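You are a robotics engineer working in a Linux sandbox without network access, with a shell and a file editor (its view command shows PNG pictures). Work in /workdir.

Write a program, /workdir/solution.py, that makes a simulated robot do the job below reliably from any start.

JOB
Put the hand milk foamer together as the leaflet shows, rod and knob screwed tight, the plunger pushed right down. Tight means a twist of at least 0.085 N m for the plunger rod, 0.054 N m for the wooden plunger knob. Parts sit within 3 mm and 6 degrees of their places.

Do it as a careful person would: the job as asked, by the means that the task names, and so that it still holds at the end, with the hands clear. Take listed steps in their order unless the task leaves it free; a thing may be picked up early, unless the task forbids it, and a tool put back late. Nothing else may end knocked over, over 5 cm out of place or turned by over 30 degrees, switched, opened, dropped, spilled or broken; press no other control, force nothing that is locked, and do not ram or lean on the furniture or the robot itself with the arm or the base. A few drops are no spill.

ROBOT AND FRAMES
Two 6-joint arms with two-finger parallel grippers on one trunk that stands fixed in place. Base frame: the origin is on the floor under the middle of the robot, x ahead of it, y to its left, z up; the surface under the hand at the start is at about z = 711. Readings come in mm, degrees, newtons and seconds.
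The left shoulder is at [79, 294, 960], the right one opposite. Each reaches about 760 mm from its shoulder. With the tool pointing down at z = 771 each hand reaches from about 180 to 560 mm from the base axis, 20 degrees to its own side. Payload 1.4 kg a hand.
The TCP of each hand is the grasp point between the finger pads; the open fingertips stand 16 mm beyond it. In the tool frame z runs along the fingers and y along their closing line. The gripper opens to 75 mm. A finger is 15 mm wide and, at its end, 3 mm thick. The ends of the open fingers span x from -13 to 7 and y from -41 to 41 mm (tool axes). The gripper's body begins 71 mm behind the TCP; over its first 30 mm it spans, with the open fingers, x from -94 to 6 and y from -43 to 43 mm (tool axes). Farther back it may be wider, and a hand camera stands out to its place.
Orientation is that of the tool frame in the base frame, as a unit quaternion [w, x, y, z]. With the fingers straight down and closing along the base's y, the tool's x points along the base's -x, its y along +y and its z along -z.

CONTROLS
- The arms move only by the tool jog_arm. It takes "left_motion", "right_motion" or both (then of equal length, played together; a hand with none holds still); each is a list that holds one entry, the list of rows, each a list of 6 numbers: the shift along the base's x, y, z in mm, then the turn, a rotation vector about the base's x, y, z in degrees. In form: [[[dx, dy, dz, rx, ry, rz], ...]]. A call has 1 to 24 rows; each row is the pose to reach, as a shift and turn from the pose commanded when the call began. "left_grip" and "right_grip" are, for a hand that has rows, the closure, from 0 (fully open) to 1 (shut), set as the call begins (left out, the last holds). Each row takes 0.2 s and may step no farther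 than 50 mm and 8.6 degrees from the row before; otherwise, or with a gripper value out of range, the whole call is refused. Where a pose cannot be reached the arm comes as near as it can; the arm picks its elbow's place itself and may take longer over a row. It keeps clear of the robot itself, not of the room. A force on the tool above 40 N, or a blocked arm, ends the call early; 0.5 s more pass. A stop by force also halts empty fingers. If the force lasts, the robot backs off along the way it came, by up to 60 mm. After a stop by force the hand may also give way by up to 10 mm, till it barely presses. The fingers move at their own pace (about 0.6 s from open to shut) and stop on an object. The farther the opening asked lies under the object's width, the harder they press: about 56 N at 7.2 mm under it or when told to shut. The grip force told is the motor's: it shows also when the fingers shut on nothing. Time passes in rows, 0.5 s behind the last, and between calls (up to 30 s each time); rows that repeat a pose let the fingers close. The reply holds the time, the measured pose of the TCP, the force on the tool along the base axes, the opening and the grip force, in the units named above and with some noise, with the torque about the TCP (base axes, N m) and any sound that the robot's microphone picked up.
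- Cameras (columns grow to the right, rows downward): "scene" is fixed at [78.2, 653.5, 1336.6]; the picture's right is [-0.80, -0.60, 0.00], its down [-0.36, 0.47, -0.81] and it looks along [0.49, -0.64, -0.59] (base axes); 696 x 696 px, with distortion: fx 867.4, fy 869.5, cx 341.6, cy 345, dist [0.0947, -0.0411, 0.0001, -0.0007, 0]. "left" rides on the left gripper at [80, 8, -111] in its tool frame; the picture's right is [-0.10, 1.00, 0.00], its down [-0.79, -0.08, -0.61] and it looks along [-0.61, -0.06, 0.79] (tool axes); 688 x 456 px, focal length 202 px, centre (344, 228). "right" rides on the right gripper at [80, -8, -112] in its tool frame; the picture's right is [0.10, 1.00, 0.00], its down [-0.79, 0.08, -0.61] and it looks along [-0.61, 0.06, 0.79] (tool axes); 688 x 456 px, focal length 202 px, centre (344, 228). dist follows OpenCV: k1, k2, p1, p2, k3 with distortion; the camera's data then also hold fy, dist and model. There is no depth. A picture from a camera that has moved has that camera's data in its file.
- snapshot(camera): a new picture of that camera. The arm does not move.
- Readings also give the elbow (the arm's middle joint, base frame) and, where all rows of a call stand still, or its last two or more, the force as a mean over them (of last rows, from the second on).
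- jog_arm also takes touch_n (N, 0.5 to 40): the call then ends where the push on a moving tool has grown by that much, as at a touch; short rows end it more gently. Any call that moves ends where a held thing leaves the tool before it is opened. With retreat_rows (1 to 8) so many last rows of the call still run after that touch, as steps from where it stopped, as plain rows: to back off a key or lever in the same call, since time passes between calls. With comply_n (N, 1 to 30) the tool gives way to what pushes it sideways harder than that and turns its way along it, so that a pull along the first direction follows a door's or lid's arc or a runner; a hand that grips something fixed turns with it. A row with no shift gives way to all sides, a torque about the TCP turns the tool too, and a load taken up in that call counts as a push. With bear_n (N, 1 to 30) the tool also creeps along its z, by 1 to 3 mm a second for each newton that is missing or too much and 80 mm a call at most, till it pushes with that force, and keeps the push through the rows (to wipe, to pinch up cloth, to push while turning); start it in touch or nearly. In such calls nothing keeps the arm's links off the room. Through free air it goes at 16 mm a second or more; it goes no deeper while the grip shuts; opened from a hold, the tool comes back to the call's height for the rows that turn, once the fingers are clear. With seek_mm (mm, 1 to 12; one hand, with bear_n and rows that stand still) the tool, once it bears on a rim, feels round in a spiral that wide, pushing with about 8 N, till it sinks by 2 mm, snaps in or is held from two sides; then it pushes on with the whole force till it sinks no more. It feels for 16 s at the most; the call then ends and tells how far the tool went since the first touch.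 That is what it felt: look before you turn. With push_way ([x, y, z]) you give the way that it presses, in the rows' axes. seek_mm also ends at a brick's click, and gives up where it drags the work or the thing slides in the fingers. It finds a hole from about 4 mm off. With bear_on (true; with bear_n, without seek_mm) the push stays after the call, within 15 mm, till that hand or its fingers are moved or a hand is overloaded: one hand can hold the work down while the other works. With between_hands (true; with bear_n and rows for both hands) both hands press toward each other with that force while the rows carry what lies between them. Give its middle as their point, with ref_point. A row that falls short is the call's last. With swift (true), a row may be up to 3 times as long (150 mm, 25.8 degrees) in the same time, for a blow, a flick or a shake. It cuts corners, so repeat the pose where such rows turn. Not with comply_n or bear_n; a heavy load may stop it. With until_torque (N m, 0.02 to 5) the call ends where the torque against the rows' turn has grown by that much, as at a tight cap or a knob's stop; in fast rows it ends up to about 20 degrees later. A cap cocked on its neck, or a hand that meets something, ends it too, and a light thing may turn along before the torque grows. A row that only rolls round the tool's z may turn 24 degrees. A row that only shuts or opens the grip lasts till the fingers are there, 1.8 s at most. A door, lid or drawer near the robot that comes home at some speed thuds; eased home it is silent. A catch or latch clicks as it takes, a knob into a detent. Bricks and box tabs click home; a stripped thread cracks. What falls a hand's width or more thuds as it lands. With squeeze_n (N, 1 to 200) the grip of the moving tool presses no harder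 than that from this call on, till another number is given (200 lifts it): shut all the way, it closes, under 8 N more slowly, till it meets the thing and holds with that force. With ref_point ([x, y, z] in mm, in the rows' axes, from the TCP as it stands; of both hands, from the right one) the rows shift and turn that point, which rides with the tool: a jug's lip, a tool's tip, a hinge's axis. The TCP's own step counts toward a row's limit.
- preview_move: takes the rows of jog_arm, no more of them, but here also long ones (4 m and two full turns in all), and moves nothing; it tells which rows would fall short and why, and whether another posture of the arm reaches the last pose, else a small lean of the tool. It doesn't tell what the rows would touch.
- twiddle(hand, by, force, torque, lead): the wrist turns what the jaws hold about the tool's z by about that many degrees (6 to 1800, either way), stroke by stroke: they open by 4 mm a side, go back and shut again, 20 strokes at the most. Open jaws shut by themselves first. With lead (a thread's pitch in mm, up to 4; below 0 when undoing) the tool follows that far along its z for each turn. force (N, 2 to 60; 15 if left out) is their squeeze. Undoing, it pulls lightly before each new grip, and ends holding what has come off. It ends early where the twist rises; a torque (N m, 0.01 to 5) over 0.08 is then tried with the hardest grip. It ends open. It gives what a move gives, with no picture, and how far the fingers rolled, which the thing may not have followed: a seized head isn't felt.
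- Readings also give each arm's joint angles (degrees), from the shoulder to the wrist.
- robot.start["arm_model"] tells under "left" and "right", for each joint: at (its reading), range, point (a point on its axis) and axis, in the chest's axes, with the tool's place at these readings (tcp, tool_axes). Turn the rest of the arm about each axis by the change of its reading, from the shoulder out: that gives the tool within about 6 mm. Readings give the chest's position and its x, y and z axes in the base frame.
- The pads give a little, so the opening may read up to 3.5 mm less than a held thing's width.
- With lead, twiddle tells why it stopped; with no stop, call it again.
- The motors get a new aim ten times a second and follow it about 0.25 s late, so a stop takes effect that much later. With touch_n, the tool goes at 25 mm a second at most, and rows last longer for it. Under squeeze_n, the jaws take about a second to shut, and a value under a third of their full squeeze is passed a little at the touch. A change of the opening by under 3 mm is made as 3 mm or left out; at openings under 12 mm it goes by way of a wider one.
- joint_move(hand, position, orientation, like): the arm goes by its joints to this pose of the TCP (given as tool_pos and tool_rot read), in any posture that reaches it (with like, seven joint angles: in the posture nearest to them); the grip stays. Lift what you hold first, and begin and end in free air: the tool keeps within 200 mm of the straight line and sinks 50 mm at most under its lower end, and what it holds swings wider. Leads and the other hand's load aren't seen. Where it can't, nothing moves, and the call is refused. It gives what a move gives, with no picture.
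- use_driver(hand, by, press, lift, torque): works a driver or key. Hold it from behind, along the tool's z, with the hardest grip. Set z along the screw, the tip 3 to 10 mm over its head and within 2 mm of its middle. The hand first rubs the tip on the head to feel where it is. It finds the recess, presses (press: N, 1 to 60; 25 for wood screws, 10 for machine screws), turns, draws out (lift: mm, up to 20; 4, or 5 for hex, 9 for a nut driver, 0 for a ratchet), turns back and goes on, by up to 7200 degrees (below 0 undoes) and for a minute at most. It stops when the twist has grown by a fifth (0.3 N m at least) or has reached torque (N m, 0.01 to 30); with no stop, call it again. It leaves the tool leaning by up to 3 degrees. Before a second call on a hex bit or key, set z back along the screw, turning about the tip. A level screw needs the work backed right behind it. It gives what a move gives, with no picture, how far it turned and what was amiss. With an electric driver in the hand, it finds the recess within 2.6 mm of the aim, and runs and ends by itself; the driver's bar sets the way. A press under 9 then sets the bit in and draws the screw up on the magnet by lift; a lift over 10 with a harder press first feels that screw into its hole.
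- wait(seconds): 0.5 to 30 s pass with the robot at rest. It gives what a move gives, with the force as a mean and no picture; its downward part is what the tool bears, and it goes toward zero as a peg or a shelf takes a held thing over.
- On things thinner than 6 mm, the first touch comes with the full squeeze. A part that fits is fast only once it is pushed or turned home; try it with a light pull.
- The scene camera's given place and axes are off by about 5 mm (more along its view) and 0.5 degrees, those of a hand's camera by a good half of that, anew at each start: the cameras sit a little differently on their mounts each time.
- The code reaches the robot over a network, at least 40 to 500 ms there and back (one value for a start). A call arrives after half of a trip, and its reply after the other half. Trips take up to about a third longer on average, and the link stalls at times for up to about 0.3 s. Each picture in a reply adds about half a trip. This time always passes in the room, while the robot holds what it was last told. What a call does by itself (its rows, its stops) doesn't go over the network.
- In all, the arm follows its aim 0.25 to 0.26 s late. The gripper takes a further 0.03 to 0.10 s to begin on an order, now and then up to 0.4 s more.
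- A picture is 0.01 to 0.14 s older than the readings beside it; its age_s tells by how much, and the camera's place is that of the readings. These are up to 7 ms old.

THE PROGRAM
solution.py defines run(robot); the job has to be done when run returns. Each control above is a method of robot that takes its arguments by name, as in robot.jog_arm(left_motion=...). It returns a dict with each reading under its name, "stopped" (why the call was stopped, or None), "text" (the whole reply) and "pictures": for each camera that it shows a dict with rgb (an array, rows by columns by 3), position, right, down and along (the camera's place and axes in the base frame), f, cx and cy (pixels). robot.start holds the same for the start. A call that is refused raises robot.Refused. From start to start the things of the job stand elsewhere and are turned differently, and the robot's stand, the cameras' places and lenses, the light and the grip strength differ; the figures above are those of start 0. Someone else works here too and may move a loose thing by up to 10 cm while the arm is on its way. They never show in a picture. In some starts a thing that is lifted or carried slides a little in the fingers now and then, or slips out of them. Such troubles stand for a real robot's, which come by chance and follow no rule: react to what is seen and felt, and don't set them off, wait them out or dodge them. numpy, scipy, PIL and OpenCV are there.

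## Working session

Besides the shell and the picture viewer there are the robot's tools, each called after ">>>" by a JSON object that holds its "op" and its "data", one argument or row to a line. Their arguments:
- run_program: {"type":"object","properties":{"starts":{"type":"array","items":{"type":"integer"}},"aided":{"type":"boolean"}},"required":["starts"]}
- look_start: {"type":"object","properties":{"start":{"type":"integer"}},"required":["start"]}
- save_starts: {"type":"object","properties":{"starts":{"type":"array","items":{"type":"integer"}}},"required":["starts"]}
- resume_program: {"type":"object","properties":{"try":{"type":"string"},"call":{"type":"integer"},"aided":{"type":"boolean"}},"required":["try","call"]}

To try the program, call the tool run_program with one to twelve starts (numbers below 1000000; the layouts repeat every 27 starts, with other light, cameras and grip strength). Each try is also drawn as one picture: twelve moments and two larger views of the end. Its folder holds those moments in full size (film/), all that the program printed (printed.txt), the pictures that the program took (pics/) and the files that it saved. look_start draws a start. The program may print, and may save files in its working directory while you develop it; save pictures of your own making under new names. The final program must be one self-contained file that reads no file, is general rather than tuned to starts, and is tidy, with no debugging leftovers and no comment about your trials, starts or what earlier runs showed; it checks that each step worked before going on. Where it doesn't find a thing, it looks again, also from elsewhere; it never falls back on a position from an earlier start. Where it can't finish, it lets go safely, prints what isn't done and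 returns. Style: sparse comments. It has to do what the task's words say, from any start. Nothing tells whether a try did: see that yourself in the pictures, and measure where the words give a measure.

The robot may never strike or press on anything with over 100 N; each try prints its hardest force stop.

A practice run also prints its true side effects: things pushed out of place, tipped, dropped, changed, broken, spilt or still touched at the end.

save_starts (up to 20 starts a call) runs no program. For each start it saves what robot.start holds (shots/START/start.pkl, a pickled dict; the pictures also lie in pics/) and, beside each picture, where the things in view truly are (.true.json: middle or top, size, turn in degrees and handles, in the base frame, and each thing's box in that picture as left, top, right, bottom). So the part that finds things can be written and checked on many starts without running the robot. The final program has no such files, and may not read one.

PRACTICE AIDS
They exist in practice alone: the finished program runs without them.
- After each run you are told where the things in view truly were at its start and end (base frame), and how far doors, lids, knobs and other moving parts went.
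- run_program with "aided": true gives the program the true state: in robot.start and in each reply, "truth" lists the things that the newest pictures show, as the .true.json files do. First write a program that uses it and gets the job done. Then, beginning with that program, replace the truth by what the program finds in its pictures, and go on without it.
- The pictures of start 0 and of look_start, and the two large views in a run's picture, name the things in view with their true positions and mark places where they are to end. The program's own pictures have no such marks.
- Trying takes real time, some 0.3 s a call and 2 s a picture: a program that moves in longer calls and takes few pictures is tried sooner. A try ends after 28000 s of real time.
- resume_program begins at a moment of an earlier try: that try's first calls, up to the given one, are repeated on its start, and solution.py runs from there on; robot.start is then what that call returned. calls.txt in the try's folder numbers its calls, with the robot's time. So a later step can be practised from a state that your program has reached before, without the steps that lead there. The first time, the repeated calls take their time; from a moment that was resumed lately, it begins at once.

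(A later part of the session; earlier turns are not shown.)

```bash
cd /workdir; cat src/c_arm.py src/d_world.py
```

```text
# ---------------------------------------------------------------- the arms

LINKS = np.array([[20, 0, 0], [0, 0, 264], [245, 0, 60], [74, 0, 0], [0, 0, 0], [166.3, 0, -44]], float)
FLANGE = np.array([[0, 0, 1], [0, 1, 0], [-1, 0, 0]], float)
LOWEST = np.array([-140, -80, 30, -85, 5, -116])
HIGHEST = np.array([165, 114, 170, 85, 175, 116])
FRICTION = np.array([0.23, 0.9, 0.32, 0.18, 0.3, 0.25])
COARSENESS = np.array([0.8, 0.1, 0.8, 0.1, 0.1, 0.04])
STIFFNESS = np.array([80, 80, 80, 10, 10, 10]) * RAD
OFFSET_DOUBT = np.array([0.5, 0.5, 0.5, 3.5, 2.5, 2.5])
SAG = np.array([0, 0.04, 0.02, 0.4, 0.7, 0])
PLAY = np.array([0.1, 0, 0, 0.04, 0.05, 0])
PLAY_DOUBT = np.array([0.05, 0, 0, 0.04, 0.04, 0])
BORNE = np.triu(np.ones((6, 5)), -1) * [1.2, 0.9, 0.4, 0.35, 0.6] * 9.81e-3
DAMPING = 0.01
STRAIGHT = 13.8
FULL_WIDTH = 75.0
WANDER = np.array([0.05, 0.04, 0.04, 0.07, 0.06, 0.1, 0.35, 0.35, 0.35])


class Arm:
    """One arm: its nominal kinematics, the errors on top of them as learnt from pictures, and plain moves."""

    def __init__(self, robot, belief, side):
        self.robot, self.belief, self.side = robot, belief, side
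        self.sign = s = 1 if side == 'left' else -1
        self.shoulder = np.round(robot.start['chest position']) + [60, 300 * s, 0]
        self.axes = np.array([[0, 0, -s], [0, 1, 0], [0, 1, 0], [0, 1, 0], [0, 0, s], [-s, 0, 0]], float)
        along = unit(np.array([-0.609, -0.0597 * s, 0.7909]))
        right = unit(np.array([-0.0975 * s, 0.9952, 0]))
        right = unit(right - along * (right @ along))
        self.told_mount = frame([80, 7.8 * s, -110.9], np.c_[right, np.cross(along, right), along])
        self.mount = self.told_mount
        self.joint_slot = belief.add(np.c_[OFFSET_DOUBT, [0.12] * 6, [0.12] * 6, 0.3 * SAG, PLAY_DOUBT].ravel())
        self.base_slot = belief.add([30, 30, 30, 0.2, 0.2, 0.4, 1.5, 1.5, 1.5])
        self.tool_slot = belief.add([0.8, 0.4, 1.0, 0.2, 0.2, 0.2])
        belief.x[self.joint_slot] = np.c_[np.zeros((6, 3)), SAG, PLAY].ravel()
        belief.x[self.base_slot][3:6] = 0.2 * s, -0.45, 0
        belief.x[self.tool_slot][3:] = 0.07, -0.19, 0
        self.wander_slot = belief.add(WANDER)
        self.q, self.lag, self.width, self.force = None, 0.0, FULL_WIDTH, np.zeros(3)
        self.lead = np.array([-FRICTION, FRICTION])
        self.read(robot.start)
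        self.aim = self.nominal(self.q)
        belief.update(self.jacobian(self.aim[:3, 3])[:3], np.eye(3) / 5 ** 2, np.zeros(3))

    def chain(self, q):
        p, R, points, axes = self.shoulder, np.eye(3), [], []
        for axis, link, angle in zip(self.axes, LINKS, q - [0, 0, 90, 0, 90, 0]):
            points.append(p)
            axes.append(R @ axis)
            R = R @ rot(axis * angle)
            p = p + R @ link
        return frame(p, R @ FLANGE), np.array(points), np.array(axes)

    def nominal(self, q):
        return self.chain(q)[0]

    def joints(self, T):
        """The readings for a nominal pose, or None."""
        R, s = T[:3, :3], self.sign
        wrist = T[:3, 3] - R @ [44, 0, 166.3] - self.shoulder
        az = np.arctan2(wrist[1], wrist[0]) / RAD
        Q = rot([0, 0, -az]) @ R
        pitch = (np.arctan2(-Q[2, 2], Q[0, 2]) / RAD + 90) % 360 - 90
        yaw = np.arcsin(np.clip(Q[1, 2], -1, 1)) / RAD
        M = (rot([0, pitch, 0]) @ rot([0, 0, yaw])).T @ Q
        out = np.hypot(wrist[0], wrist[1]) - 20 - 74 * np.cos(pitch * RAD)
        up = wrist[2] + 74 * np.sin(pitch * RAD)
        upper, fore, span = 264.0, np.hypot(245, 60), np.hypot(out, up)
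        if not upper - fore < span < upper + fore:
            return None
        q2 = 90 - (np.arctan2(up, out) + np.arccos((upper ** 2 + span ** 2 - fore ** 2) / (2 * upper * span))) / RAD
        q3 = 180 + (np.arctan2(60, 245) - np.arccos((upper ** 2 + fore ** 2 - span ** 2) / (2 * upper * fore))) / RAD
        return np.array([-s * az, q2, q3, pitch - q2 - q3 + 90, 90 + s * yaw, -s * np.arctan2(M[2, 1], M[1, 1]) / RAD])

    def error_terms(self, q):
        """What each joint's error depends on: its angle, its load and its play, and a seeming shift of the whole arm."""
        T, points, axes = self.chain(q)
        centres = np.vstack([(points[1:4] + points[2:5]) / 2, points[4] + np.outer([30, 90], T[:3, 2])])
        lever = BORNE @ centres - BORNE.sum(1)[:, None] * points
        load = lever[:, 0] * axes[:, 1] - lever[:, 1] * axes[:, 0]
        terms = np.c_[np.ones(6), np.sin(q * RAD), np.cos(q * RAD), load, np.r_[self.lag, np.tanh(load[1:] / 0.03)]]
        J = np.c_[np.cross(axes, T[:3, 3] - points) / 1000, axes]
        return terms, J @ np.linalg.inv(J.T @ J + DAMPING ** 2 * np.eye(6))[:, :3] / 1000 / RAD

    def bend(self, q):
        """The part of the joints' errors that grows as the elbow straightens; it follows the posture only slowly."""
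        return self.error_terms(q)[1] @ self.belief.x[self.base_slot][:3]

    def true_chain(self, q):
        x, (terms, give) = self.belief.x, self.error_terms(q)
        wander, base, tool = x[self.wander_slot], x[self.base_slot], x[self.tool_slot]
        q = q + np.sum(terms * x[self.joint_slot].reshape(terms.shape), 1) + wander[:6] + give @ base[:3]
        T, points, axes = self.chain(q)
        B = shifted(turned(np.eye(4), rot(base[3:6]), self.shoulder), base[6:] + wander[6:])
        return B @ T @ frame(tool[:3], rot(tool[3:])), carry(B, points), axes @ B[:3, :3].T

    def pose(self, q=None):
        return self.true_chain(self.q if q is None else q)[0]

    def camera(self):
        return self.pose() @ self.mount

    def jacobian(self, at):
        (T, points, axes), (terms, give) = self.true_chain(self.q), self.error_terms(self.q)
        each = np.c_[RAD * np.cross(axes, at - points), axes].T
        J = np.zeros((6, len(self.belief.x)))
        J[:, self.joint_slot] = (each[:, :, None] * terms).reshape(6, -1)
        J[:, self.base_slot] = np.c_[each @ give, twist_map(np.eye(3), self.shoulder, at)[:, 3:], np.eye(6, 3)]
        J[:, self.tool_slot] = twist_map(T[:3, :3], T[:3, 3], at)
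        J[:, self.wander_slot] = np.c_[each, np.eye(6, 3)]
        return J

    def solve(self, T, within=0.05):
        """The readings at which the tool truly has the pose T, or None."""
        guess = T @ inverse(self.pose()) @ self.nominal(self.q)
        if self.joints(guess) is None:
            guess = shifted(guess, 45 * unit(self.shoulder - T[:3, 3]))
        for _ in range(10):
            q = self.joints(guess)
            if q is None or np.any((q < LOWEST - 10) | (q > HIGHEST + 10)):
                return None
            error = inverse(self.pose(q)) @ T
            if norm(error[:3, 3]) + 3 * norm(rotvec(error[:3, :3])) < within:
                sound = np.all((q > LOWEST) & (q < HIGHEST)) and abs(self.bend(q)[2]) < 0.55 * (q[2] - STRAIGHT)
                return q if sound else None
            guess = guess @ error
        return None

    def moved_to(self, q):
        if self.q is not None:
            change = np.abs(q - self.q)
            keep = np.exp(-np.r_[change[:6] / 25 + change.sum() / 300, [change.sum() / 150] * 3] - 0.002)
            self.belief.fade(self.wander_slot, keep, WANDER * np.sqrt(1 - keep ** 2))
            self.lag = float(np.clip(self.lag - (q - self.q)[0] / PLAY[0], -1, 1))
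            self.belief.fade(self.wander_slot, 1.0, np.eye(9)[0] * min(0.06, 0.015 + 0.02 * change.sum()))
        self.q = q

    def read(self, reply):
        s = self.side
        q = np.delete(reply[s + '_joint angles'], 2)
        T, points, axes = self.chain(q)
        J = RAD * np.cross(axes, T[:3, 3] - points)
        self.moved_to(q + J @ np.linalg.solve(J.T @ J + 3 * np.eye(3), reply[s + '_tool_pos'] - T[:3, 3]))
        self.width = reply[s + '_gripper_width']
        self.force = np.array(reply.get(s + '_mean force', reply[s + '_wrist_force']))
        self.torque = np.array(reply[s + '_torque'])

    def picture(self, shot=None):
        shot = shot or self.robot.snapshot(camera=self.side)['pictures'][self.side]
        picture = Picture(shot)
        picture.mask_hand(self.mount, self.width)
        return picture

    def send(self, aims, width=None, **options):
        """Commands a list of joint aims, one a row, in as many calls as it takes."""
        if width is not None:
            options[self.side + '_grip'] = float(np.clip(1 - width / FULL_WIDTH, 0, 1))
        poses, last = [], self.aim
        for q in aims:
            T = self.nominal(q)
            shift, turn = T[:3, 3] - last[:3, 3], rotvec(T[:3, :3] @ last[:3, :3].T)
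            count = int(max(norm(shift) / 45, norm(turn) / 8.2) / (3 if options.get('swift') else 1)) + 1
            poses += [frame(last[:3, 3] + shift * k / count, rot(turn * k / count) @ last[:3, :3])
                      for k in range(1, count + 1)]
            last = T
        while poses:
            size = 24
            while any(norm(rotvec(T[:3, :3] @ self.aim[:3, :3].T)) > 170 for T in poses[:size]):
                size -= 1
            part, poses = poses[:size], poses[size:]
            rows = [[*map(float, T[:3, 3] - self.aim[:3, 3]), *map(float, rotvec(T[:3, :3] @ self.aim[:3, :3].T))]
                    for T in part]
            reply = self.robot.jog_arm(**{self.side + '_motion': [rows]}, **options)
            self.read(reply)
            self.aim = part[-1]
            if reply['stopped']:
                self.aim = self.nominal(self.q)
                return reply
        return reply

    def leading(self, way):
        """How far each joint's aim has to lie ahead for it to move that way (-1 to 1) against its friction."""
        return self.lead.mean(0) + way * (self.lead[1] - self.lead[0]) / 2

    def pressing(self, q, force):
        """How far the aims have to lie from the posture q for the tool to press straight down with that force."""
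        if not force:
            return 0.0
        T, points, axes = self.true_chain(q)
        return -force * np.cross(axes, T[:3, 3] - points)[:, 2] / 1000 / STIFFNESS

    def follow(self, waypoints, step=30.0, turn=6.0, press=0.0, rest=True, **options):
        """Moves through joint waypoints and comes to rest."""
        path = [self.q]
        for q in waypoints:
            a, b = self.nominal(path[-1]), self.nominal(q)
            count = int(max(norm(b[:3, 3] - a[:3, 3]) / step, np.abs(q - path[-1]).max() / turn,
                            np.abs(self.bend(q) - self.bend(path[-1])).max() / 0.5)) + 1
            path += list(np.linspace(path[-1], q, count + 1)[1:])
        aims, way = [], np.zeros(6)
        for a, b in zip(path, path[1:]):
            way = np.clip(way + 25 * (b - a), -1, 1)
            aims.append(b + self.leading(way) + self.pressing(b, press))
        eased = aims[-1] + self.leading(0.3 * way) - self.leading(way)
        return self.send(aims + ([aims[-1]] * 3 + [eased] if rest else []), **options)

    def lean(self, before, after, **options):
        """Changes the force with which the tool presses down, where it stands."""
        forces = np.linspace(before, after, 2 + int(abs(after - before) / 4))[1:]
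        return self.send([self.q + self.leading(0) + self.pressing(self.q, f) for f in forces], **options)

    def nudge(self, change, learn=True, **options):
        """Moves the joints by a little, and learns their friction from where they stop."""
        start, way = self.q, np.sign(change) * (np.abs(change) > 0.02)
        aims = [start + change * t + self.leading(way * u) for t, u in ((0, 0.8), (0.4, 1), (0.8, 1), (1, 1), (1, 1), (1, 1))]
        reply = self.send(aims + [start + change + self.leading(0.3 * way)], **options)
        for j in np.flatnonzero(way * learn):
            self.lead[int(way[j] > 0), j] += 0.35 * np.clip((start + change - self.q)[j], -0.3, 0.3)
        return reply

    def inch(self, at, shift, turn=(0, 0, 0), **options):
        """Shifts a point by a few millimetres, with the joints that do so most finely."""
        weight = np.array([1, 1, 0.5, 0.2, 0.2, 0])
        A = self.rates(at) * weight[:, None]
        change = np.linalg.solve(A.T @ A + np.diag(COARSENESS ** 2), A.T @ (np.r_[shift, turn] * weight))
        change[[0, 2]] *= np.abs(change[[0, 2]]) > 0.2
        free, fixed = [1, 3, 4, 5], A[:, [0, 2]] @ change[[0, 2]]
        A = A[:, free]
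        change[free] = np.linalg.solve(A.T @ A + np.diag(COARSENESS[free] ** 2), A.T @ (np.r_[shift, turn] * weight - fixed))
        return self.nudge(change, **options)

    def rates(self, at):
        """The shift of a point and the turn for one degree of each joint, as columns."""
        _, points, axes = self.true_chain(self.q)
        return np.c_[RAD * np.cross(axes, at - points), axes].T

    def line(self, T, start=None, step=10.0):
        """Joint waypoints along the straight line to the true pose T, or None."""
        A = self.pose() if start is None else start
        shift, turn = T[:3, 3] - A[:3, 3], rotvec(T[:3, :3] @ A[:3, :3].T)
        count = int(max(norm(shift) / step, norm(turn) / 8)) + 1
        path = [self.solve(frame(A[:3, 3] + shift * k / count, rot(turn * k / count) @ A[:3, :3]))
                for k in range(1, count + 1)]
        return None if any(q is None for q in path) else path

    def slide(self, T, step=10.0, **options):
        path = self.line(T, step=max(step, 4))
        if path is None:
            raise Trouble(f'the {self.side} arm cannot reach')
        return self.follow(path, step + 0.5, **options)

    def grip(self, width, **options):
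        q = self.joints(self.aim)
        return self.send([q], width, **options)


# ---------------------------------------------------------------- the table and what is on it

FOUND = 0.42
DBG = False


def box_points(xs, ys, zs):
    return np.array(list(itertools.product(xs, ys, zs)), float)


FINGER_SKIN = np.array([[5 + a * (back - 5), b * thick * (1 - 0.4 * a), z]
                        for z, back, thick in ((16, -7, 3), (6, -16, 4.5), (-6, -25, 7), (-18, -32, 10), (-30, -40, 15),
                                               (-42, -48, 20), (-54, -75, 25), (-64, -94, 25))
                        for a in (0, 0.33, 0.67, 1) for b in (0, 1)])
PALM_SKIN = np.vstack([box_points(np.linspace(-94, 6, 8), np.linspace(-46, 46, 7), (-62, -96)),
                       box_points((-74, -44, -14), (-30, 0, 30), (-125, -160, -200)),
                       box_points((10, 30, 50), (-10, 10), (-114,)),
                       box_points((68, 96), (-20, 0, 20), (-104, -130))])


class World:
    def __init__(self, robot):
        self.robot, self.belief = robot, Belief()
        self.arms = [Arm(robot, self.belief, side) for side in ('left', 'right')]
        self.left, self.right = self.arms
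        self.things = {name: Body(self.belief, name, shape) for name, shape in SHAPES.items()}
        self.fixtures = {}

    def __getitem__(self, name):
        return self.things[name]

    def present(self):
        return [b for b in self.things.values() if b.known]

    def calibrate(self, arm, pictures):
        """Finds how the camera truly sits on the hand, from the fingers in several pictures laid over each other."""
        blend = Picture({'rgb': np.mean([p.rgb for p in pictures], 0), 'f': pictures[0].f,
                         'cx': pictures[0].centre[0] + 0.5, 'cy': pictures[0].centre[1] + 0.5})
        view = inverse(arm.told_mount)
        rows = finger_outline(arm.width)
        rows = np.c_[carry(view, rows[:, :3]), rows[:, 3:6] @ view[:3, :3].T, rows[:, 6]]
        e, _, _, share = blend.match(rows, np.zeros(3), np.diag(np.square([3, 3, 3, 0.25, 0.25, 0.25])))
        arm.mount = arm.told_mount @ inverse(frame(e[:3], rot(e[3:])))
        return share

    def take_room(self, arm, picture):
        def doubt():
            J = arm.jacobian(np.zeros(3))[3:]
            return J, J @ self.belief.P @ J.T

        J, S = doubt()
        R = arm.camera()[:3, :3]
        turn, noise = picture.room_turn(R, S)
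        if turn @ np.linalg.solve(S + noise, turn) > 20:
            return
        H, R = np.linalg.inv(noise), rot(turn) @ R
        if norm(turn) > 1:
            self.belief.update(J, H, H @ turn, narrow=False)
        self.belief.update(doubt()[0], H, H @ rotvec(R @ arm.camera()[:3, :3].T))

    def edges_of(self, body, T, camera, picture, others):
        """The edges of a thing at the pose T that the picture should show, in the camera's frame."""
        eye, view = carry(inverse(T), camera[:3, 3]), inverse(camera) @ T
        rows = body.shape.outline(eye, max(0.8, 2 * norm(eye - body.shape.height / 2 * UP) / picture.f))
        whole = len(rows)
        rows = rows[picture.shows(carry(view, rows[:, :3]))]
        for other, pose in others:
            if other is not body and not other.shape.clear and len(rows):
                into = inverse(pose)
                X, spot = carry(into @ T, rows[:, :3]), carry(into, camera[:3, 3])
                ray, middle = unit(X - spot), other.shape.height / 2 * UP - spot
                near = norm(np.cross(ray, middle), axis=1) < np.hypot(other.shape.radius, other.shape.height / 2)
                if near.any():
                    near[near] = other.shape.hides(X[near], spot)
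                    rows = rows[~near]
        return np.c_[carry(view, rows[:, :3]), rows[:, 3:6] @ view[:3, :3].T, rows[:, 6]], len(rows) / max(whole, 1)

    def measure(self, arm, picture, body, others):
        """Fits one thing in a picture. Gives the share of its edges that were found, or None if it is out of view."""
        camera, middle = arm.camera(), body.point(body.shape.height / 2)
        rows, visible = self.edges_of(body, body.pose(), camera, picture, others)
        if len(rows) < 14 or visible < 0.2:
            return None
        J = np.kron(np.eye(2), camera[:3, :3].T) @ (body.jacobian(middle) - arm.jacobian(middle))
        S = J @ self.belief.P @ J.T
        e, H, g, share = picture.match(rows, carry(inverse(camera), middle), S, body.shape.clear)
        if e @ (g - H @ e) > 30:
            share = min(share, 0.3)
        if share > FOUND:
            self.belief.update(J, H, g)
        return share

    def look(self, arm, picture=None, reach=430):
        """Takes a picture into the filter. Gives, for each thing in view, how well it was where it is believed to be."""
        picture = picture or arm.picture()
        self.take_room(arm, picture)
        eye, seen = arm.camera()[:3, 3], {}
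        others = [(b, b.pose()) for b in self.present()]
        near = [b for b, T in others if norm(T[:3, 3] - eye) < reach]
        near.sort(key=lambda b: (b.shape.clear, np.trace(b.doubt(arm)[:3, :3]) / b.shape.radius))
        for body in near:
            share = self.measure(arm, picture, body, others)
            if share is not None:
                seen[body.name] = body.match = share
        self.last = picture
        return seen

    def clearance(self, arm, poses, width=None, ignore=(), between=()):
        """The least gap for each tool pose between the hand, with what it holds, and everything else."""
        poses = np.array(poses).reshape(-1, 4, 4)
        fingers = np.vstack(both_fingers(FINGER_SKIN, arm.width if width is None else width))
        tool = inverse(arm.pose())
        held = [carry(tool @ b.pose(), b.shape.skin()) for b in self.present() if b.rides_on(arm)]
        skin = np.vstack([PALM_SKIN, fingers] + held)
        X = np.einsum('nij,kj->nki', poses[:, :3, :3], skin) + poses[:, None, :3, 3]
        gap = X[:, :len(PALM_SKIN), 2].min(1) - TABLE
        solids = [(b.shape, b.pose(), b in between) for b in self.present() if not b.rides_on(arm) and b not in ignore]
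        for shape, T, gripped in solids + [(shape, T, False) for shape, T in self.fixtures.values()]:
            Y = X[:, :len(PALM_SKIN)] if gripped else X
            gap = np.minimum(gap, shape.distance(carry(inverse(T), Y.reshape(-1, 3))).reshape(len(Y), -1).min(1))
        return gap

    def raised(self, arm, T, z):
        """The pose T lifted to the height z, and drawn in toward the shoulder as far as the reach demands."""
        inward = unit((arm.shoulder - T[:3, 3]) * [1, 1, 0])
        for pull in range(0, 160, 15):
            via = shifted(T, max(z - T[2, 3], 0) * UP + pull * inward)
            if arm.solve(via, 1) is not None:
                return via
        return None

    def route(self, arm, start, T, z, radius):
        """Joint waypoints up from start to the height z, across (drawn in to radius, if given) and down to T."""
        rising = z > start[2, 3] + 1
        a, b = self.raised(arm, start, z) if rising else start, self.raised(arm, T, z)
        if a is None or b is None:
            return None
        turns = [b]
        if radius:
            outs = [(via[:3, 3] - arm.shoulder) * [1, 1, 0] for via in (a, b)]
            a_in, b_in = (shifted(via, unit(out) * min(radius - norm(out), 0)) for via, out in zip((a, b), outs))
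            climb = b[2, 3] - a[2, 3]
            turns = [a_in, shifted(a_in, climb * UP) if climb > 0 else shifted(b_in, -climb * UP), b_in, b]
        up, down = arm.line(a, start, 20) if rising else [arm.q], arm.line(T, b, 20)
        turns = [arm.solve(via) for via in turns]
        if up is None or down is None or any(q is None for q in turns):
            return None
        return up, up[-1:] + turns, down

    def travel(self, arm, T, margin=18.0, **options):
        """Goes to the true pose T by the lowest way that is clear."""
        start, best = arm.pose(), (-np.inf, None)
        ends = np.minimum(self.clearance(arm, [start, T]) - 3, margin)
        low, high = sorted([start[2, 3], T[2, 3]])
        for radius, z in itertools.product((None, 420, 330), np.arange(low, max(high + 80, TABLE + 330), 24)):
            route = self.route(arm, start, T, z, radius)
            if route is None:
                continue
            up, turns, down = route
            across = [arm.pose(q) for a, b in zip(turns, turns[1:])
                      for q in np.linspace(a, b, int(np.abs((b - a) * [4, 3, 3, 2, 2, 1]).max() / 6) + 2)]
            steps = norm(np.diff([P[:3, 3] for P in across], axis=0), axis=1) + 1
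            along = np.r_[0, np.cumsum(steps)]
            need = np.minimum(margin, np.minimum(ends[0] + along / 3, ends[1] + (along[-1] - along) / 3))
            gap = self.clearance(arm, [arm.pose(q) for q in up] + across + [arm.pose(q) for q in down])
            spare = np.min(gap - np.r_[[ends[0]] * len(up), need, [ends[1]] * len(down)])
            if DBG: print('   via', radius, round(z), 'spare', round(spare, 1), 'ends', ends, len(up), len(across), len(down), np.argmin(gap), gap.min().round(1))
            if spare > best[0] and gap.min() > min(4, *ends):
                best = spare, up + turns[1:] + down
            if spare >= 0:
                break
        if best[1] is None:
            raise Trouble(f'there is no clear way for the {arm.side} hand')
        if arm.follow(best[1], **options)['stopped']:
            raise Trouble(f'the {arm.side} hand was stopped on its way')

    def park(self, arm):
        T = frame([290, 380 * arm.sign, 960], attitude(0, 10))
        if norm(arm.pose()[:3, 3] - T[:3, 3]) > 30:
            self.travel(arm, T)

    def make_room(self, arm):
        self.park(self.right if arm is self.left else self.left)

    def stances(self, arm, point, grip, rises, **how):
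        """The pose grip (relative to an upright frame at point) turned to each way that is in reach and clear over
        the range of rises, as (merit, pose), best first."""
        ahead = np.arctan2(*(point - arm.shoulder)[1::-1]) / RAD + np.arctan2(*grip[:2, 1]) / RAD
        found = []
        for yaw in range(-120, 121, 10) if norm(point - arm.shoulder) < 800 else ():
            T = frame(point, rot([0, 0, ahead + yaw])) @ grip
            joints = [arm.solve(shifted(T, rise * UP), 1) for rise in rises]
            if all(q is not None for q in joints):
                room = min(np.min(np.minimum(q - LOWEST, HIGHEST - q)) for q in joints)
                found.append((min(room, 25) / 3 - abs(yaw) / 40, T))
        if not found:
            return []
        heights = np.linspace(rises[0], rises[-1], 2 + int((rises[-1] - rises[0]) / 20))
        gaps = self.clearance(arm, [shifted(T, h * UP) for _, T in found for h in heights], **how)
        found = [(merit + min(gap, 20) / 2 - 2 * max(10 - gap, 0), T)
                 for (merit, T), gap in zip(found, gaps.reshape(len(found), -1).min(1)) if gap > 3]
        return sorted(found, key=lambda s: -s[0])
```

```bash
cd /workdir; cat src/f_handling.py src/g_job.py
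```

```text
# ---------------------------------------------------------------- picking up, fitting and putting down

# Where a thing is gripped: the part, the height of the fingers' lowest corner on it, and its width there.
HOLDS = {
    'holder': (('holder', 12, 67.5), ('handle', 62, 16.6)),
    'beaker': (('beaker', 85, 60),),
    'plate': (('plate', 1.2, 52),),
    'black disc': (('black disc', -5, 52),),
    'spacer': (('spacer', 1.2, 17.8),),
    'red disc': (('red disc', -5, 52),),
    'rod': (('rod', 100, 6.2),),
    'lid': (('lid', 15.5, 22),),
    'knob': (('knob', 5, 26.7),),
}
Way = collections.namedtuple('Way', 'merit arm pitch part low width pose')
Sweep = collections.namedtuple('Sweep', 'angle arm part low width grip')


def hold(low, pitch):
    """The tool's pose on an upright thing, with the fingers' lowest corner at the height low."""
    across = pitch / 7.5 - 1
    drop = max((edge - across) * np.sin(pitch * RAD) for edge in (6.5, -5.9))
    return frame((low + drop) * UP, attitude(0, pitch)) @ inverse(frame([across, 0, 16]))


def opened(width, by=22):
    return min(FULL_WIDTH, width + by)


class Hands:
    def __init__(self, world, finder):
        self.world, self.finder = world, finder
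        self.way = None

    def group(self, body):
        return [b for b in self.world.present() if b.rides_on(body)]

    def ways(self, body):
        """All ways to grip a thing where it stands, best first."""
        w, found = self.world, []
        for name, low, width in HOLDS['rod' if w['rod'].rides_on(body) else body.name]:
            part = w[name]
            low = max(low, TABLE + 1.2 - part.point()[2])
            for arm, pitch in itertools.product(w.arms, (0, 15, 30, 45)):
                for merit, T in w.stances(arm, part.point(), hold(low, pitch), (0, 45), width=opened(width),
                                          between=self.group(part) if name == 'plate' else [part]):
                    if name != 'holder' or abs(T[:3, 1] @ unit(w['handle'].point() - part.point())) < 0.7:
                        found.append(Way(merit - pitch / 8, arm, pitch, part, low, width, T))
        return sorted(found, key=lambda way: -way.merit)

    def choose(self, body, goal, rises, ignore):
        """The best way to grip a thing that is to go to the point goal."""
        rated = {}
        for way in self.ways(body):
            if (way.arm, way.pitch, way.part) not in rated:
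                there = self.world.stances(way.arm, goal, shifted(way.pose, -body.point()), rises,
                                           width=opened(way.width, 16), ignore=ignore + self.group(body))
                rated[way.arm, way.pitch, way.part] = way._replace(merit=way.merit + (there[0][0] if there else -30))
        if not rated:
            raise Trouble(f'no hand can get at the {body.name}')
        return max(rated.values(), key=lambda way: way.merit)

    def take(self, body, way):
        w, arm, part = self.world, way.arm, way.part
        grip = shifted(way.pose, -part.point())
        w.make_room(arm)
        w.travel(arm, shifted(way.pose, 45 * UP), width=opened(way.width))
        for rise in (16, 0):
            self.finder.confirm(arm, part)
            if norm(part.point() + grip[:3, 3] - way.pose[:3, 3]) > 12:
                raise Moved(body.name)
            arm.slide(shifted(grip, part.point() + rise * UP), 10 if rise else 6)
        for _ in range(4):
            self.finder.confirm(arm, part)
            miss = part.point() + grip[:3, 3] - arm.pose()[:3, 3]
            if norm(miss * [1, 1, 1.4]) < 1.7:
                break
            arm.inch(arm.pose()[:3, 3], miss)
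        arm.grip(0, squeeze_n=45 if part.name == 'rod' else 30)
        if not -4.5 < arm.width - way.width < 2.5:
            self.open_and_rise(arm, opened(way.width))
            body.loosen([5, 5, 0, 0, 0, 0])
            raise Trouble(f'the fingers missed the {body.name}')
        self.way = way
        body.hand_to(arm)
        self.loosen_in_hand(body, 1.0)
        arm.slide(shifted(arm.pose(), 24 * UP), 6)
        if w['stand'].known and norm(w['stand'].point() - body.point()) < 40:
            w['stand'].loosen([3, 3, 0, 0, 0, 0])
        self.check_grip(body)

    def loosen_in_hand(self, body, amount):
        pivot = carry(inverse(body.pose()), self.way.part.point(self.way.low + 6))
        body.loosen(amount * np.array([1.5, 1.5, 1.5, 1.5, 2, 1]), pivot)

    def check_grip(self, body):
        """Looks how the thing lies in the fingers, or finds that it has gone."""
        arm = self.way.arm
        for amount in (0, 2, 4):
            self.loosen_in_hand(body, amount)
            seen = self.world.look(arm)
            if arm.width < self.way.width - 4.5:
                break
            if max(seen.get(b.name, 0) for b in self.group(body)) > FOUND:
                return seen
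        else:
            return seen
        self.way = None
        body.hand_to(None)
        self.finder.forget(body)
        raise Trouble(f'the {body.name} slipped out of the fingers')

    def upright(self, body):
        """The tool's pose, relative to the foot of what it holds, that stands that thing upright."""
        return shifted(turned(self.way.arm.pose(), swing(body.pose()[:3, 2], UP), body.point()), -body.point())

    def bring(self, body, goal, rises, ignore):
        """Carries the held thing to the highest of the rises over goal; False if that is out of reach."""
        arm = self.way.arm
        stances = self.world.stances(arm, goal, self.upright(body), rises, ignore=ignore, width=opened(self.way.width, 16))
        if stances:
            self.world.travel(arm, shifted(stances[0][1], rises[-1] * UP))
            self.loosen_in_hand(body, 0.5)
            self.check_grip(body)
        return bool(stances)

    def open_and_rise(self, arm, width, rise=45):
        arm.grip(width, squeeze_n=200)
        arm.slide(self.world.raised(arm, arm.pose(), arm.pose()[2, 3] + rise))

    def let_go(self):
        way, self.way = self.way, None
        self.open_and_rise(way.arm, opened(way.width, 16))

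    def set_down(self, body, spots):
        """Stands the held thing on the first of these spots that is in reach."""
        arm = self.way.arm
        if not any(self.bring(body, spot, (0, 22), []) for spot in spots):
            raise Trouble(f'there is no room to put the {body.name} down')
        arm.slide(shifted(self.upright(body), [*body.point()[:2], TABLE + 4]), 5)
        self.check_grip(body)
        arm.inch(body.point(), (TABLE - 1 - body.point()[2]) * UP, learn=False)
        body.settle(TABLE, 1.5)
        self.let_go()
        self.finder.confirm(arm, body)

    def over(self, body, target, height):
        """The tool's pose that holds a thing on the target's axis at that height."""
        T = turned(self.way.arm.pose(), swing(body.pose()[:3, 2], target.pose()[:3, 2]), body.point())
        return shifted(T, target.point(height) - body.point())

    def hover(self, body, target, height, aside, within):
        arm = self.way.arm
        for _ in range(8):
            miss = target.point(height) + aside - body.point()
            lean = rotvec(swing(body.pose()[:3, 2], target.pose()[:3, 2]))
            if norm(miss[:2]) < within and abs(miss[2]) < 1 and norm(lean) < 1.5:
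                return
            if norm(miss) > 5 or norm(lean) > 2.5:
                arm.slide(shifted(self.over(body, target, height + 1), aside), 4)
                self.check_grip(body)
            else:
                arm.inch(body.point(), miss, lean)

    def watch(self, body, target, dragged=1.0):
        """Looks at a held thing that has touched its target. Gives the height of its foot on the target."""
        target.root().loosen([dragged, dragged, 0, 0, 0, 0])
        self.loosen_in_hand(body, 0.15)
        self.check_grip(body)
        return carry(inverse(target.pose()), body.point())[2]

    def enter(self, body, target, mouth, play, sink):
        """Lowers the held thing onto the target's mouth, at one point after another, till it sinks in."""
        arm = self.way.arm
        for k in range(14):
            aside = 0.55 * play * np.sqrt(k) * np.array([np.cos(2.4 * k), np.sin(2.4 * k), 0])
            self.hover(body, target, mouth + 2, aside, 0.45 * play)
            self.check_grip(body)
            self.hover(body, target, mouth + 2, aside, 0.45 * play)
            arm.inch(body.point(), (target.point(mouth - 4) - body.point()) * UP, learn=False)
            depth = mouth - self.watch(body, target)
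            if 0.3 < depth < sink or depth < sink and arm.force[2] < 1:
                arm.inch(body.point(), -4 * UP, learn=False)
                depth = mouth - self.watch(body, target)
            if depth > sink:
                return
            arm.inch(body.point(), 4 * UP, learn=False)
            self.watch(body, target, 0.5)
        raise Trouble(f'the {body.name} does not go on the {target.name}')

    def lower(self, body, target, height):
        """Slides the held thing along the target's axis down to that height."""
        arm = self.way.arm
        now = carry(inverse(target.pose()), body.point())[2]
        for _ in range(4 + int((now - height) / 30)):
            if now < height + 1.5:
                return
            arm.slide(self.over(body, target, max(height, now - 35)), 4)
            now = self.watch(body, target, 1.5)
        raise Trouble(f'the {body.name} sticks on the {target.name}')

    def arc(self, arm, about, angle, start, step):
        count = int(abs(angle) / step) + 1
        path = [arm.solve(turned(start, rot(UP * angle * k / count), about)) for k in range(1, count + 1)]
        return list(itertools.takewhile(lambda q: q is not None, path))

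    def sweep(self, part, low, width, pitches):
        """The widest clear sweep of a hand round a part that it grips at the height low, or None."""
        w, best = self.world, None
        for arm, pitch in itertools.product(w.arms, pitches):
            ahead = np.arctan2(*(part.point() - arm.shoulder)[1::-1]) / RAD
            grips = [frame(R=rot([0, 0, ahead + yaw])) @ hold(low, pitch) for yaw in range(-105, 106, 10)]
            poses = [shifted(grip, part.point()) for grip in grips]
            outward, angle = unit((part.point() - arm.shoulder) * [1, 1, 0]), -10
            for grip, T, gap in zip(grips, poses, w.clearance(arm, poses, opened(width), between=[part])):
                fine = gap > 10 and all(arm.solve(shifted(T, d), 1) is not None for d in (8 * outward, -6 * UP))
                angle = angle + 10 if fine else -10
                above = [shifted(T, h * UP) for h in np.linspace(10, part.shape.height - low + 25, 5)]
                if (angle > (best.angle if best else 20) and arm.solve(above[-1], 1) is not None
                        and w.clearance(arm, above, opened(width), between=[part]).min() > 7):
                    best = Sweep(angle, arm, part, low, width, grip)
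        return best

    def go_round(self, sweep):
        self.world.make_room(sweep.arm)
        self.world.travel(sweep.arm, shifted(sweep.grip, sweep.part.point() + 18 * UP), width=opened(sweep.width))
        self.finder.confirm(sweep.arm, sweep.part)

    def stroke(self, sweep, press, angle):
        """Turns a part clockwise while pressing it down, and swings back open. Gives the twist that it met."""
        arm, part, angle = sweep.arm, sweep.part, min(angle, sweep.angle)
        arm.slide(shifted(sweep.grip, part.point()), 6)
        arm.grip(0, squeeze_n=200)
        if not -4.5 < arm.width - sweep.width < 2.5:
            self.open_and_rise(arm, opened(sweep.width))
            raise Trouble(f'the fingers missed the {part.name}')
        start, swift, twists = arm.pose(), angle > 100, []
        axis = carry(start, carry(inverse(start), part.point(sweep.low + 8)) * [1, 0, 1])
        path = self.arc(arm, axis, -angle, start, 11 if swift else 4)
        arm.lean(0, press)
        for piece in np.array_split(path, 1 if swift else 3) if len(path) > 2 else ():
            arm.follow(piece, turn=13, press=press, rest=False, swift=swift)
            twists.append(arm.torque[2])
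        arm.lean(press, 0)
        arm.grip(opened(sweep.width))
        back = rotvec(start[:3, :3] @ arm.pose()[:3, :3].T)[2] % 360
        if twists and back < 300:
            arm.follow(self.arc(arm, axis, back, arm.pose(), 14) or [arm.q], turn=16, swift=True)
        part.root().loosen([2.5, 2.5, 0, 0, 0, 0])
        part.loosen([0, 0, 0.7, 0, 0, 0])
        self.finder.confirm(arm, part)
        if not twists:
            raise Trouble(f'the {part.name} is out of reach')
        return np.mean(twists[-2:])


# ---------------------------------------------------------------- the job

# What goes on what: the target, the heights of its mouth and of the seat, the play, and how far a part sinks once in.
FITS = {
    'beaker': ('holder', 40, 5, 1.6, 3.0),
    'black disc': ('plate', 37, 8.7, 1.0, 1.8),
    'spacer': ('plate', 37, 13.7, 1.0, 1.8),
    'red disc': ('plate', 37, 23.7, 1.0, 1.8),
    'rod': ('plate', 37, 35, 1.0, 0.7),
    'plate': ('beaker', 115, 5, 1.6, 3.0),
    'lid': ('rod', 133, 73.3, 1.0, 1.8),
    'knob': ('rod', 133, 130, 1.0, 1.3),
}
REACH = {0: 440, 15: 490, 30: 550, 45: 610}


class Job:
    def __init__(self, robot, finder):
        self.world = World(robot)
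        self.finder = finder(self.world)
        self.hands = Hands(self.world, self.finder)
        self.to_turn, self.knob_press = {'rod': 2340, 'knob': 2200}, 18

    def free_spots(self, body):
        """Places on the table where a thing fits, its present one first, and the gap that each leaves round it."""
        w, radius = self.world, body.shape.radius
        xs = np.arange(w.front + max(radius, 20) + 10, 560, 12)
        spots = box_points(xs, np.arange(w.left_end - max(radius, 20) - 12, -340, -12), [TABLE])
        spots = np.vstack([[*body.point()[:2], TABLE], spots])
        solids = [(b.shape, b.pose()) for b in w.present() if not b.rides_on(body)] + list(w.fixtures.values())
        gap = np.min([shape.distance(carry(inverse(T), spots + h * UP)) for shape, T in solids for h in (5, 25, 60)], 0)
        return spots, gap - radius

    @staticmethod
    def best_spots(spots, merit):
        chosen = []
        for i in np.argsort(-merit):
            if merit[i] > -np.inf and len(chosen) < 12 and all(norm(spots[i] - other) > 25 for other in chosen):
                chosen.append(spots[i])
        return chosen

    def shoulder_distances(self, spots):
        return np.array([norm((spots - arm.shoulder)[:, :2], axis=1) for arm in self.world.arms])

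    def work_spots(self, body, height, guests, later):
        """Where to build on a thing: under a hand that can turn there, within reach of the guests that go on it, and
        not in the way to these or to the things taken later."""
        w = self.world
        spots, gap = self.free_spots(body)
        far = self.shoulder_distances(spots)
        near = far.min(0)
        merit = np.minimum(gap, 45) / 3 - np.maximum(near - 400, 0) / 6 - np.maximum(330 - near, 0) / 6
        merit[0] += 12
        merit[(gap < 10) | (near > 470)] = -np.inf
        for shape, T in w.fixtures.values():
            room = np.min([shape.distance(carry(inverse(T), spots + h * UP)) for h in (200, 330)], 0)
            merit -= np.maximum(130 - room, 0) / 2
        if body is not w['holder']:
            merit -= np.maximum(150 - norm(spots - w['holder'].point(), axis=1), 0) / 6
            merit -= 14 * (self.shoulder_distances(w['holder'].point()[None])[far.argmin(0), 0] > 610)
        keep = np.flatnonzero(merit > -np.inf)
        hand = np.vstack([PALM_SKIN[::2], *both_fingers(FINGER_SKIN[::3], 60)])
        for name in guests + later:
            best = np.full(len(keep), -25.0)
            for way in self.hands.ways(w[name])[:60] if w[name].known else ():
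                X = carry(way.pose, hand)
                room = np.maximum(norm(X[:, None, :2] - spots[keep, :2], axis=2) - body.shape.radius,
                                  X[:, 2:] - TABLE - height).min(0)
                stretch = np.clip(far[w.arms.index(way.arm), keep] - REACH[way.pitch] + 60, 0, 60) * (name in guests)
                best = np.maximum(best, way.merit - 1.2 * np.maximum(25 - room, 0) - stretch / 4)
            merit[keep] += best
        return self.best_spots(spots, merit)

    def relay_spots(self, body):
        spots, gap = self.free_spots(body)
        merit = np.minimum(gap, 50) - self.shoulder_distances(spots).max(0) / 2
        return self.best_spots(spots, np.where(gap > 15, merit, -np.inf))

    def station(self, name, height, guests, later):
        """Puts a thing where it can be built on."""
        body, hands = self.world[name], self.hands
        self.finder.find(body)
        spots = self.work_spots(body, height, guests, later)
        if not spots:
            raise Trouble(f'there is no room to build on the {name}')
        if not hands.way:
            if norm(spots[0] - body.point()) < 5:
                return
            hands.take(body, hands.choose(body, spots[0], (0, 22), []))
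        hands.set_down(body, spots + self.relay_spots(body))
        if self.shoulder_distances(body.point()[None]).min() > 475:
            raise Trouble(f'the {name} is still too far away')

    def fetch(self, body, goal, rises, ignore):
        """Brings a thing over goal, by way of the table where no one grip will do."""
        hands = self.hands
        for _ in range(3):
            if not hands.way:
                self.finder.find(body)
                hands.take(body, hands.choose(body, goal, rises, ignore))
            if hands.bring(body, goal, rises, ignore):
                return
            hands.set_down(body, self.relay_spots(body))
        raise Trouble(f'the {body.name} cannot be brought to its place')

    def fit(self, name):
        w, hands = self.world, self.hands
        body, (target, mouth, seat, play, sink) = w[name], FITS[name]
        target = w[target]
        if body.parent is target:
            return
        mates = [b for b in hands.group(target.root()) if b.name != 'handle']
        self.fetch(body, target.point(mouth), (seat - mouth, 18), mates)
        arm = hands.way.arm
        self.finder.confirm(arm, target)
        hands.enter(body, target, mouth, play, sink)
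        if mouth - seat > 5:
            hands.lower(body, target, seat + 2.5)
        body.put(target, frame(seat * UP), [0.4 * play, 0.4 * play, 0.6, 0.2, 0.2, 1])
        hands.let_go()
        target.root().loosen([1, 1, 0, 0, 0, 0])
        self.finder.confirm(arm, body)

    def run_down(self, name, low, width):
        """Spins a part down its thread, and leaves the hand round it."""
        sweep = self.hands.sweep(self.world[name], low, width, (0, 15))
        if sweep is None:
            raise Trouble(f'there is no room to turn the {name}')
        self.hands.go_round(sweep)
        while self.to_turn[name] > 0:
            angle = max(self.to_turn[name], 110)
            self.hands.stroke(sweep, 7, angle)
            self.to_turn[name] -= min(angle, sweep.angle)
        return sweep

    def tighten(self, sweep, press, twist):
        """Turns a part, pressed down, till what it is screwed to slips on its base; that slip limits the twist."""
        met = 0
        for _ in range(6):
            met += self.hands.stroke(sweep, press, 70) > twist
            if met == 2:
                return
        self.to_turn[sweep.part.name] = 720
        raise Trouble(f'the {sweep.part.name} is not tight')

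    def screw_rod(self):
        shaft = self.run_down('rod', 84, 6.2)
        foot = self.hands.sweep(shaft.part, 14, 14, (-20,))
        if foot:
            self.hands.go_round(foot)
            self.tighten(foot, 28, 0.125)
        else:
            self.tighten(shaft, 18, 0.08)
            self.knob_press = 24

    def screw_knob(self):
        self.tighten(self.run_down('knob', 5, 26.7), self.knob_press, 0.085)

    def leave(self):
        for arm in self.world.arms:
            self.world.park(arm)

    def attempt(self, step, *args):
        for _ in range(7):
            try:
                return step(*args)
            except (Trouble, self.world.robot.Refused) as error:
                trouble = error
                print('Trying again:', trouble)
        raise Trouble(str(trouble))

    def steps(self):
        stack = ['black disc', 'spacer', 'red disc', 'rod']
        return [
            ('finding the parts', self.finder.survey),
            ('setting out the holder', self.station, 'holder', 120, ['beaker', 'lid', 'knob'], ['plate'] + stack),
            ('the beaker in the holder', self.fit, 'beaker'),
            ('setting out the foot plate', self.station, 'plate', 40, stack, []),
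            *((f'the {name} on the stud', self.fit, name) for name in stack),
            ('screwing the rod tight', self.screw_rod),
            ('the plunger in the beaker', self.fit, 'plate'),
            ('the lid over the rod', self.fit, 'lid'),
            ('the knob on the rod', self.fit, 'knob'),
            ('screwing the knob tight', self.screw_knob),
            ('taking the hands away', self.leave),
        ]
```

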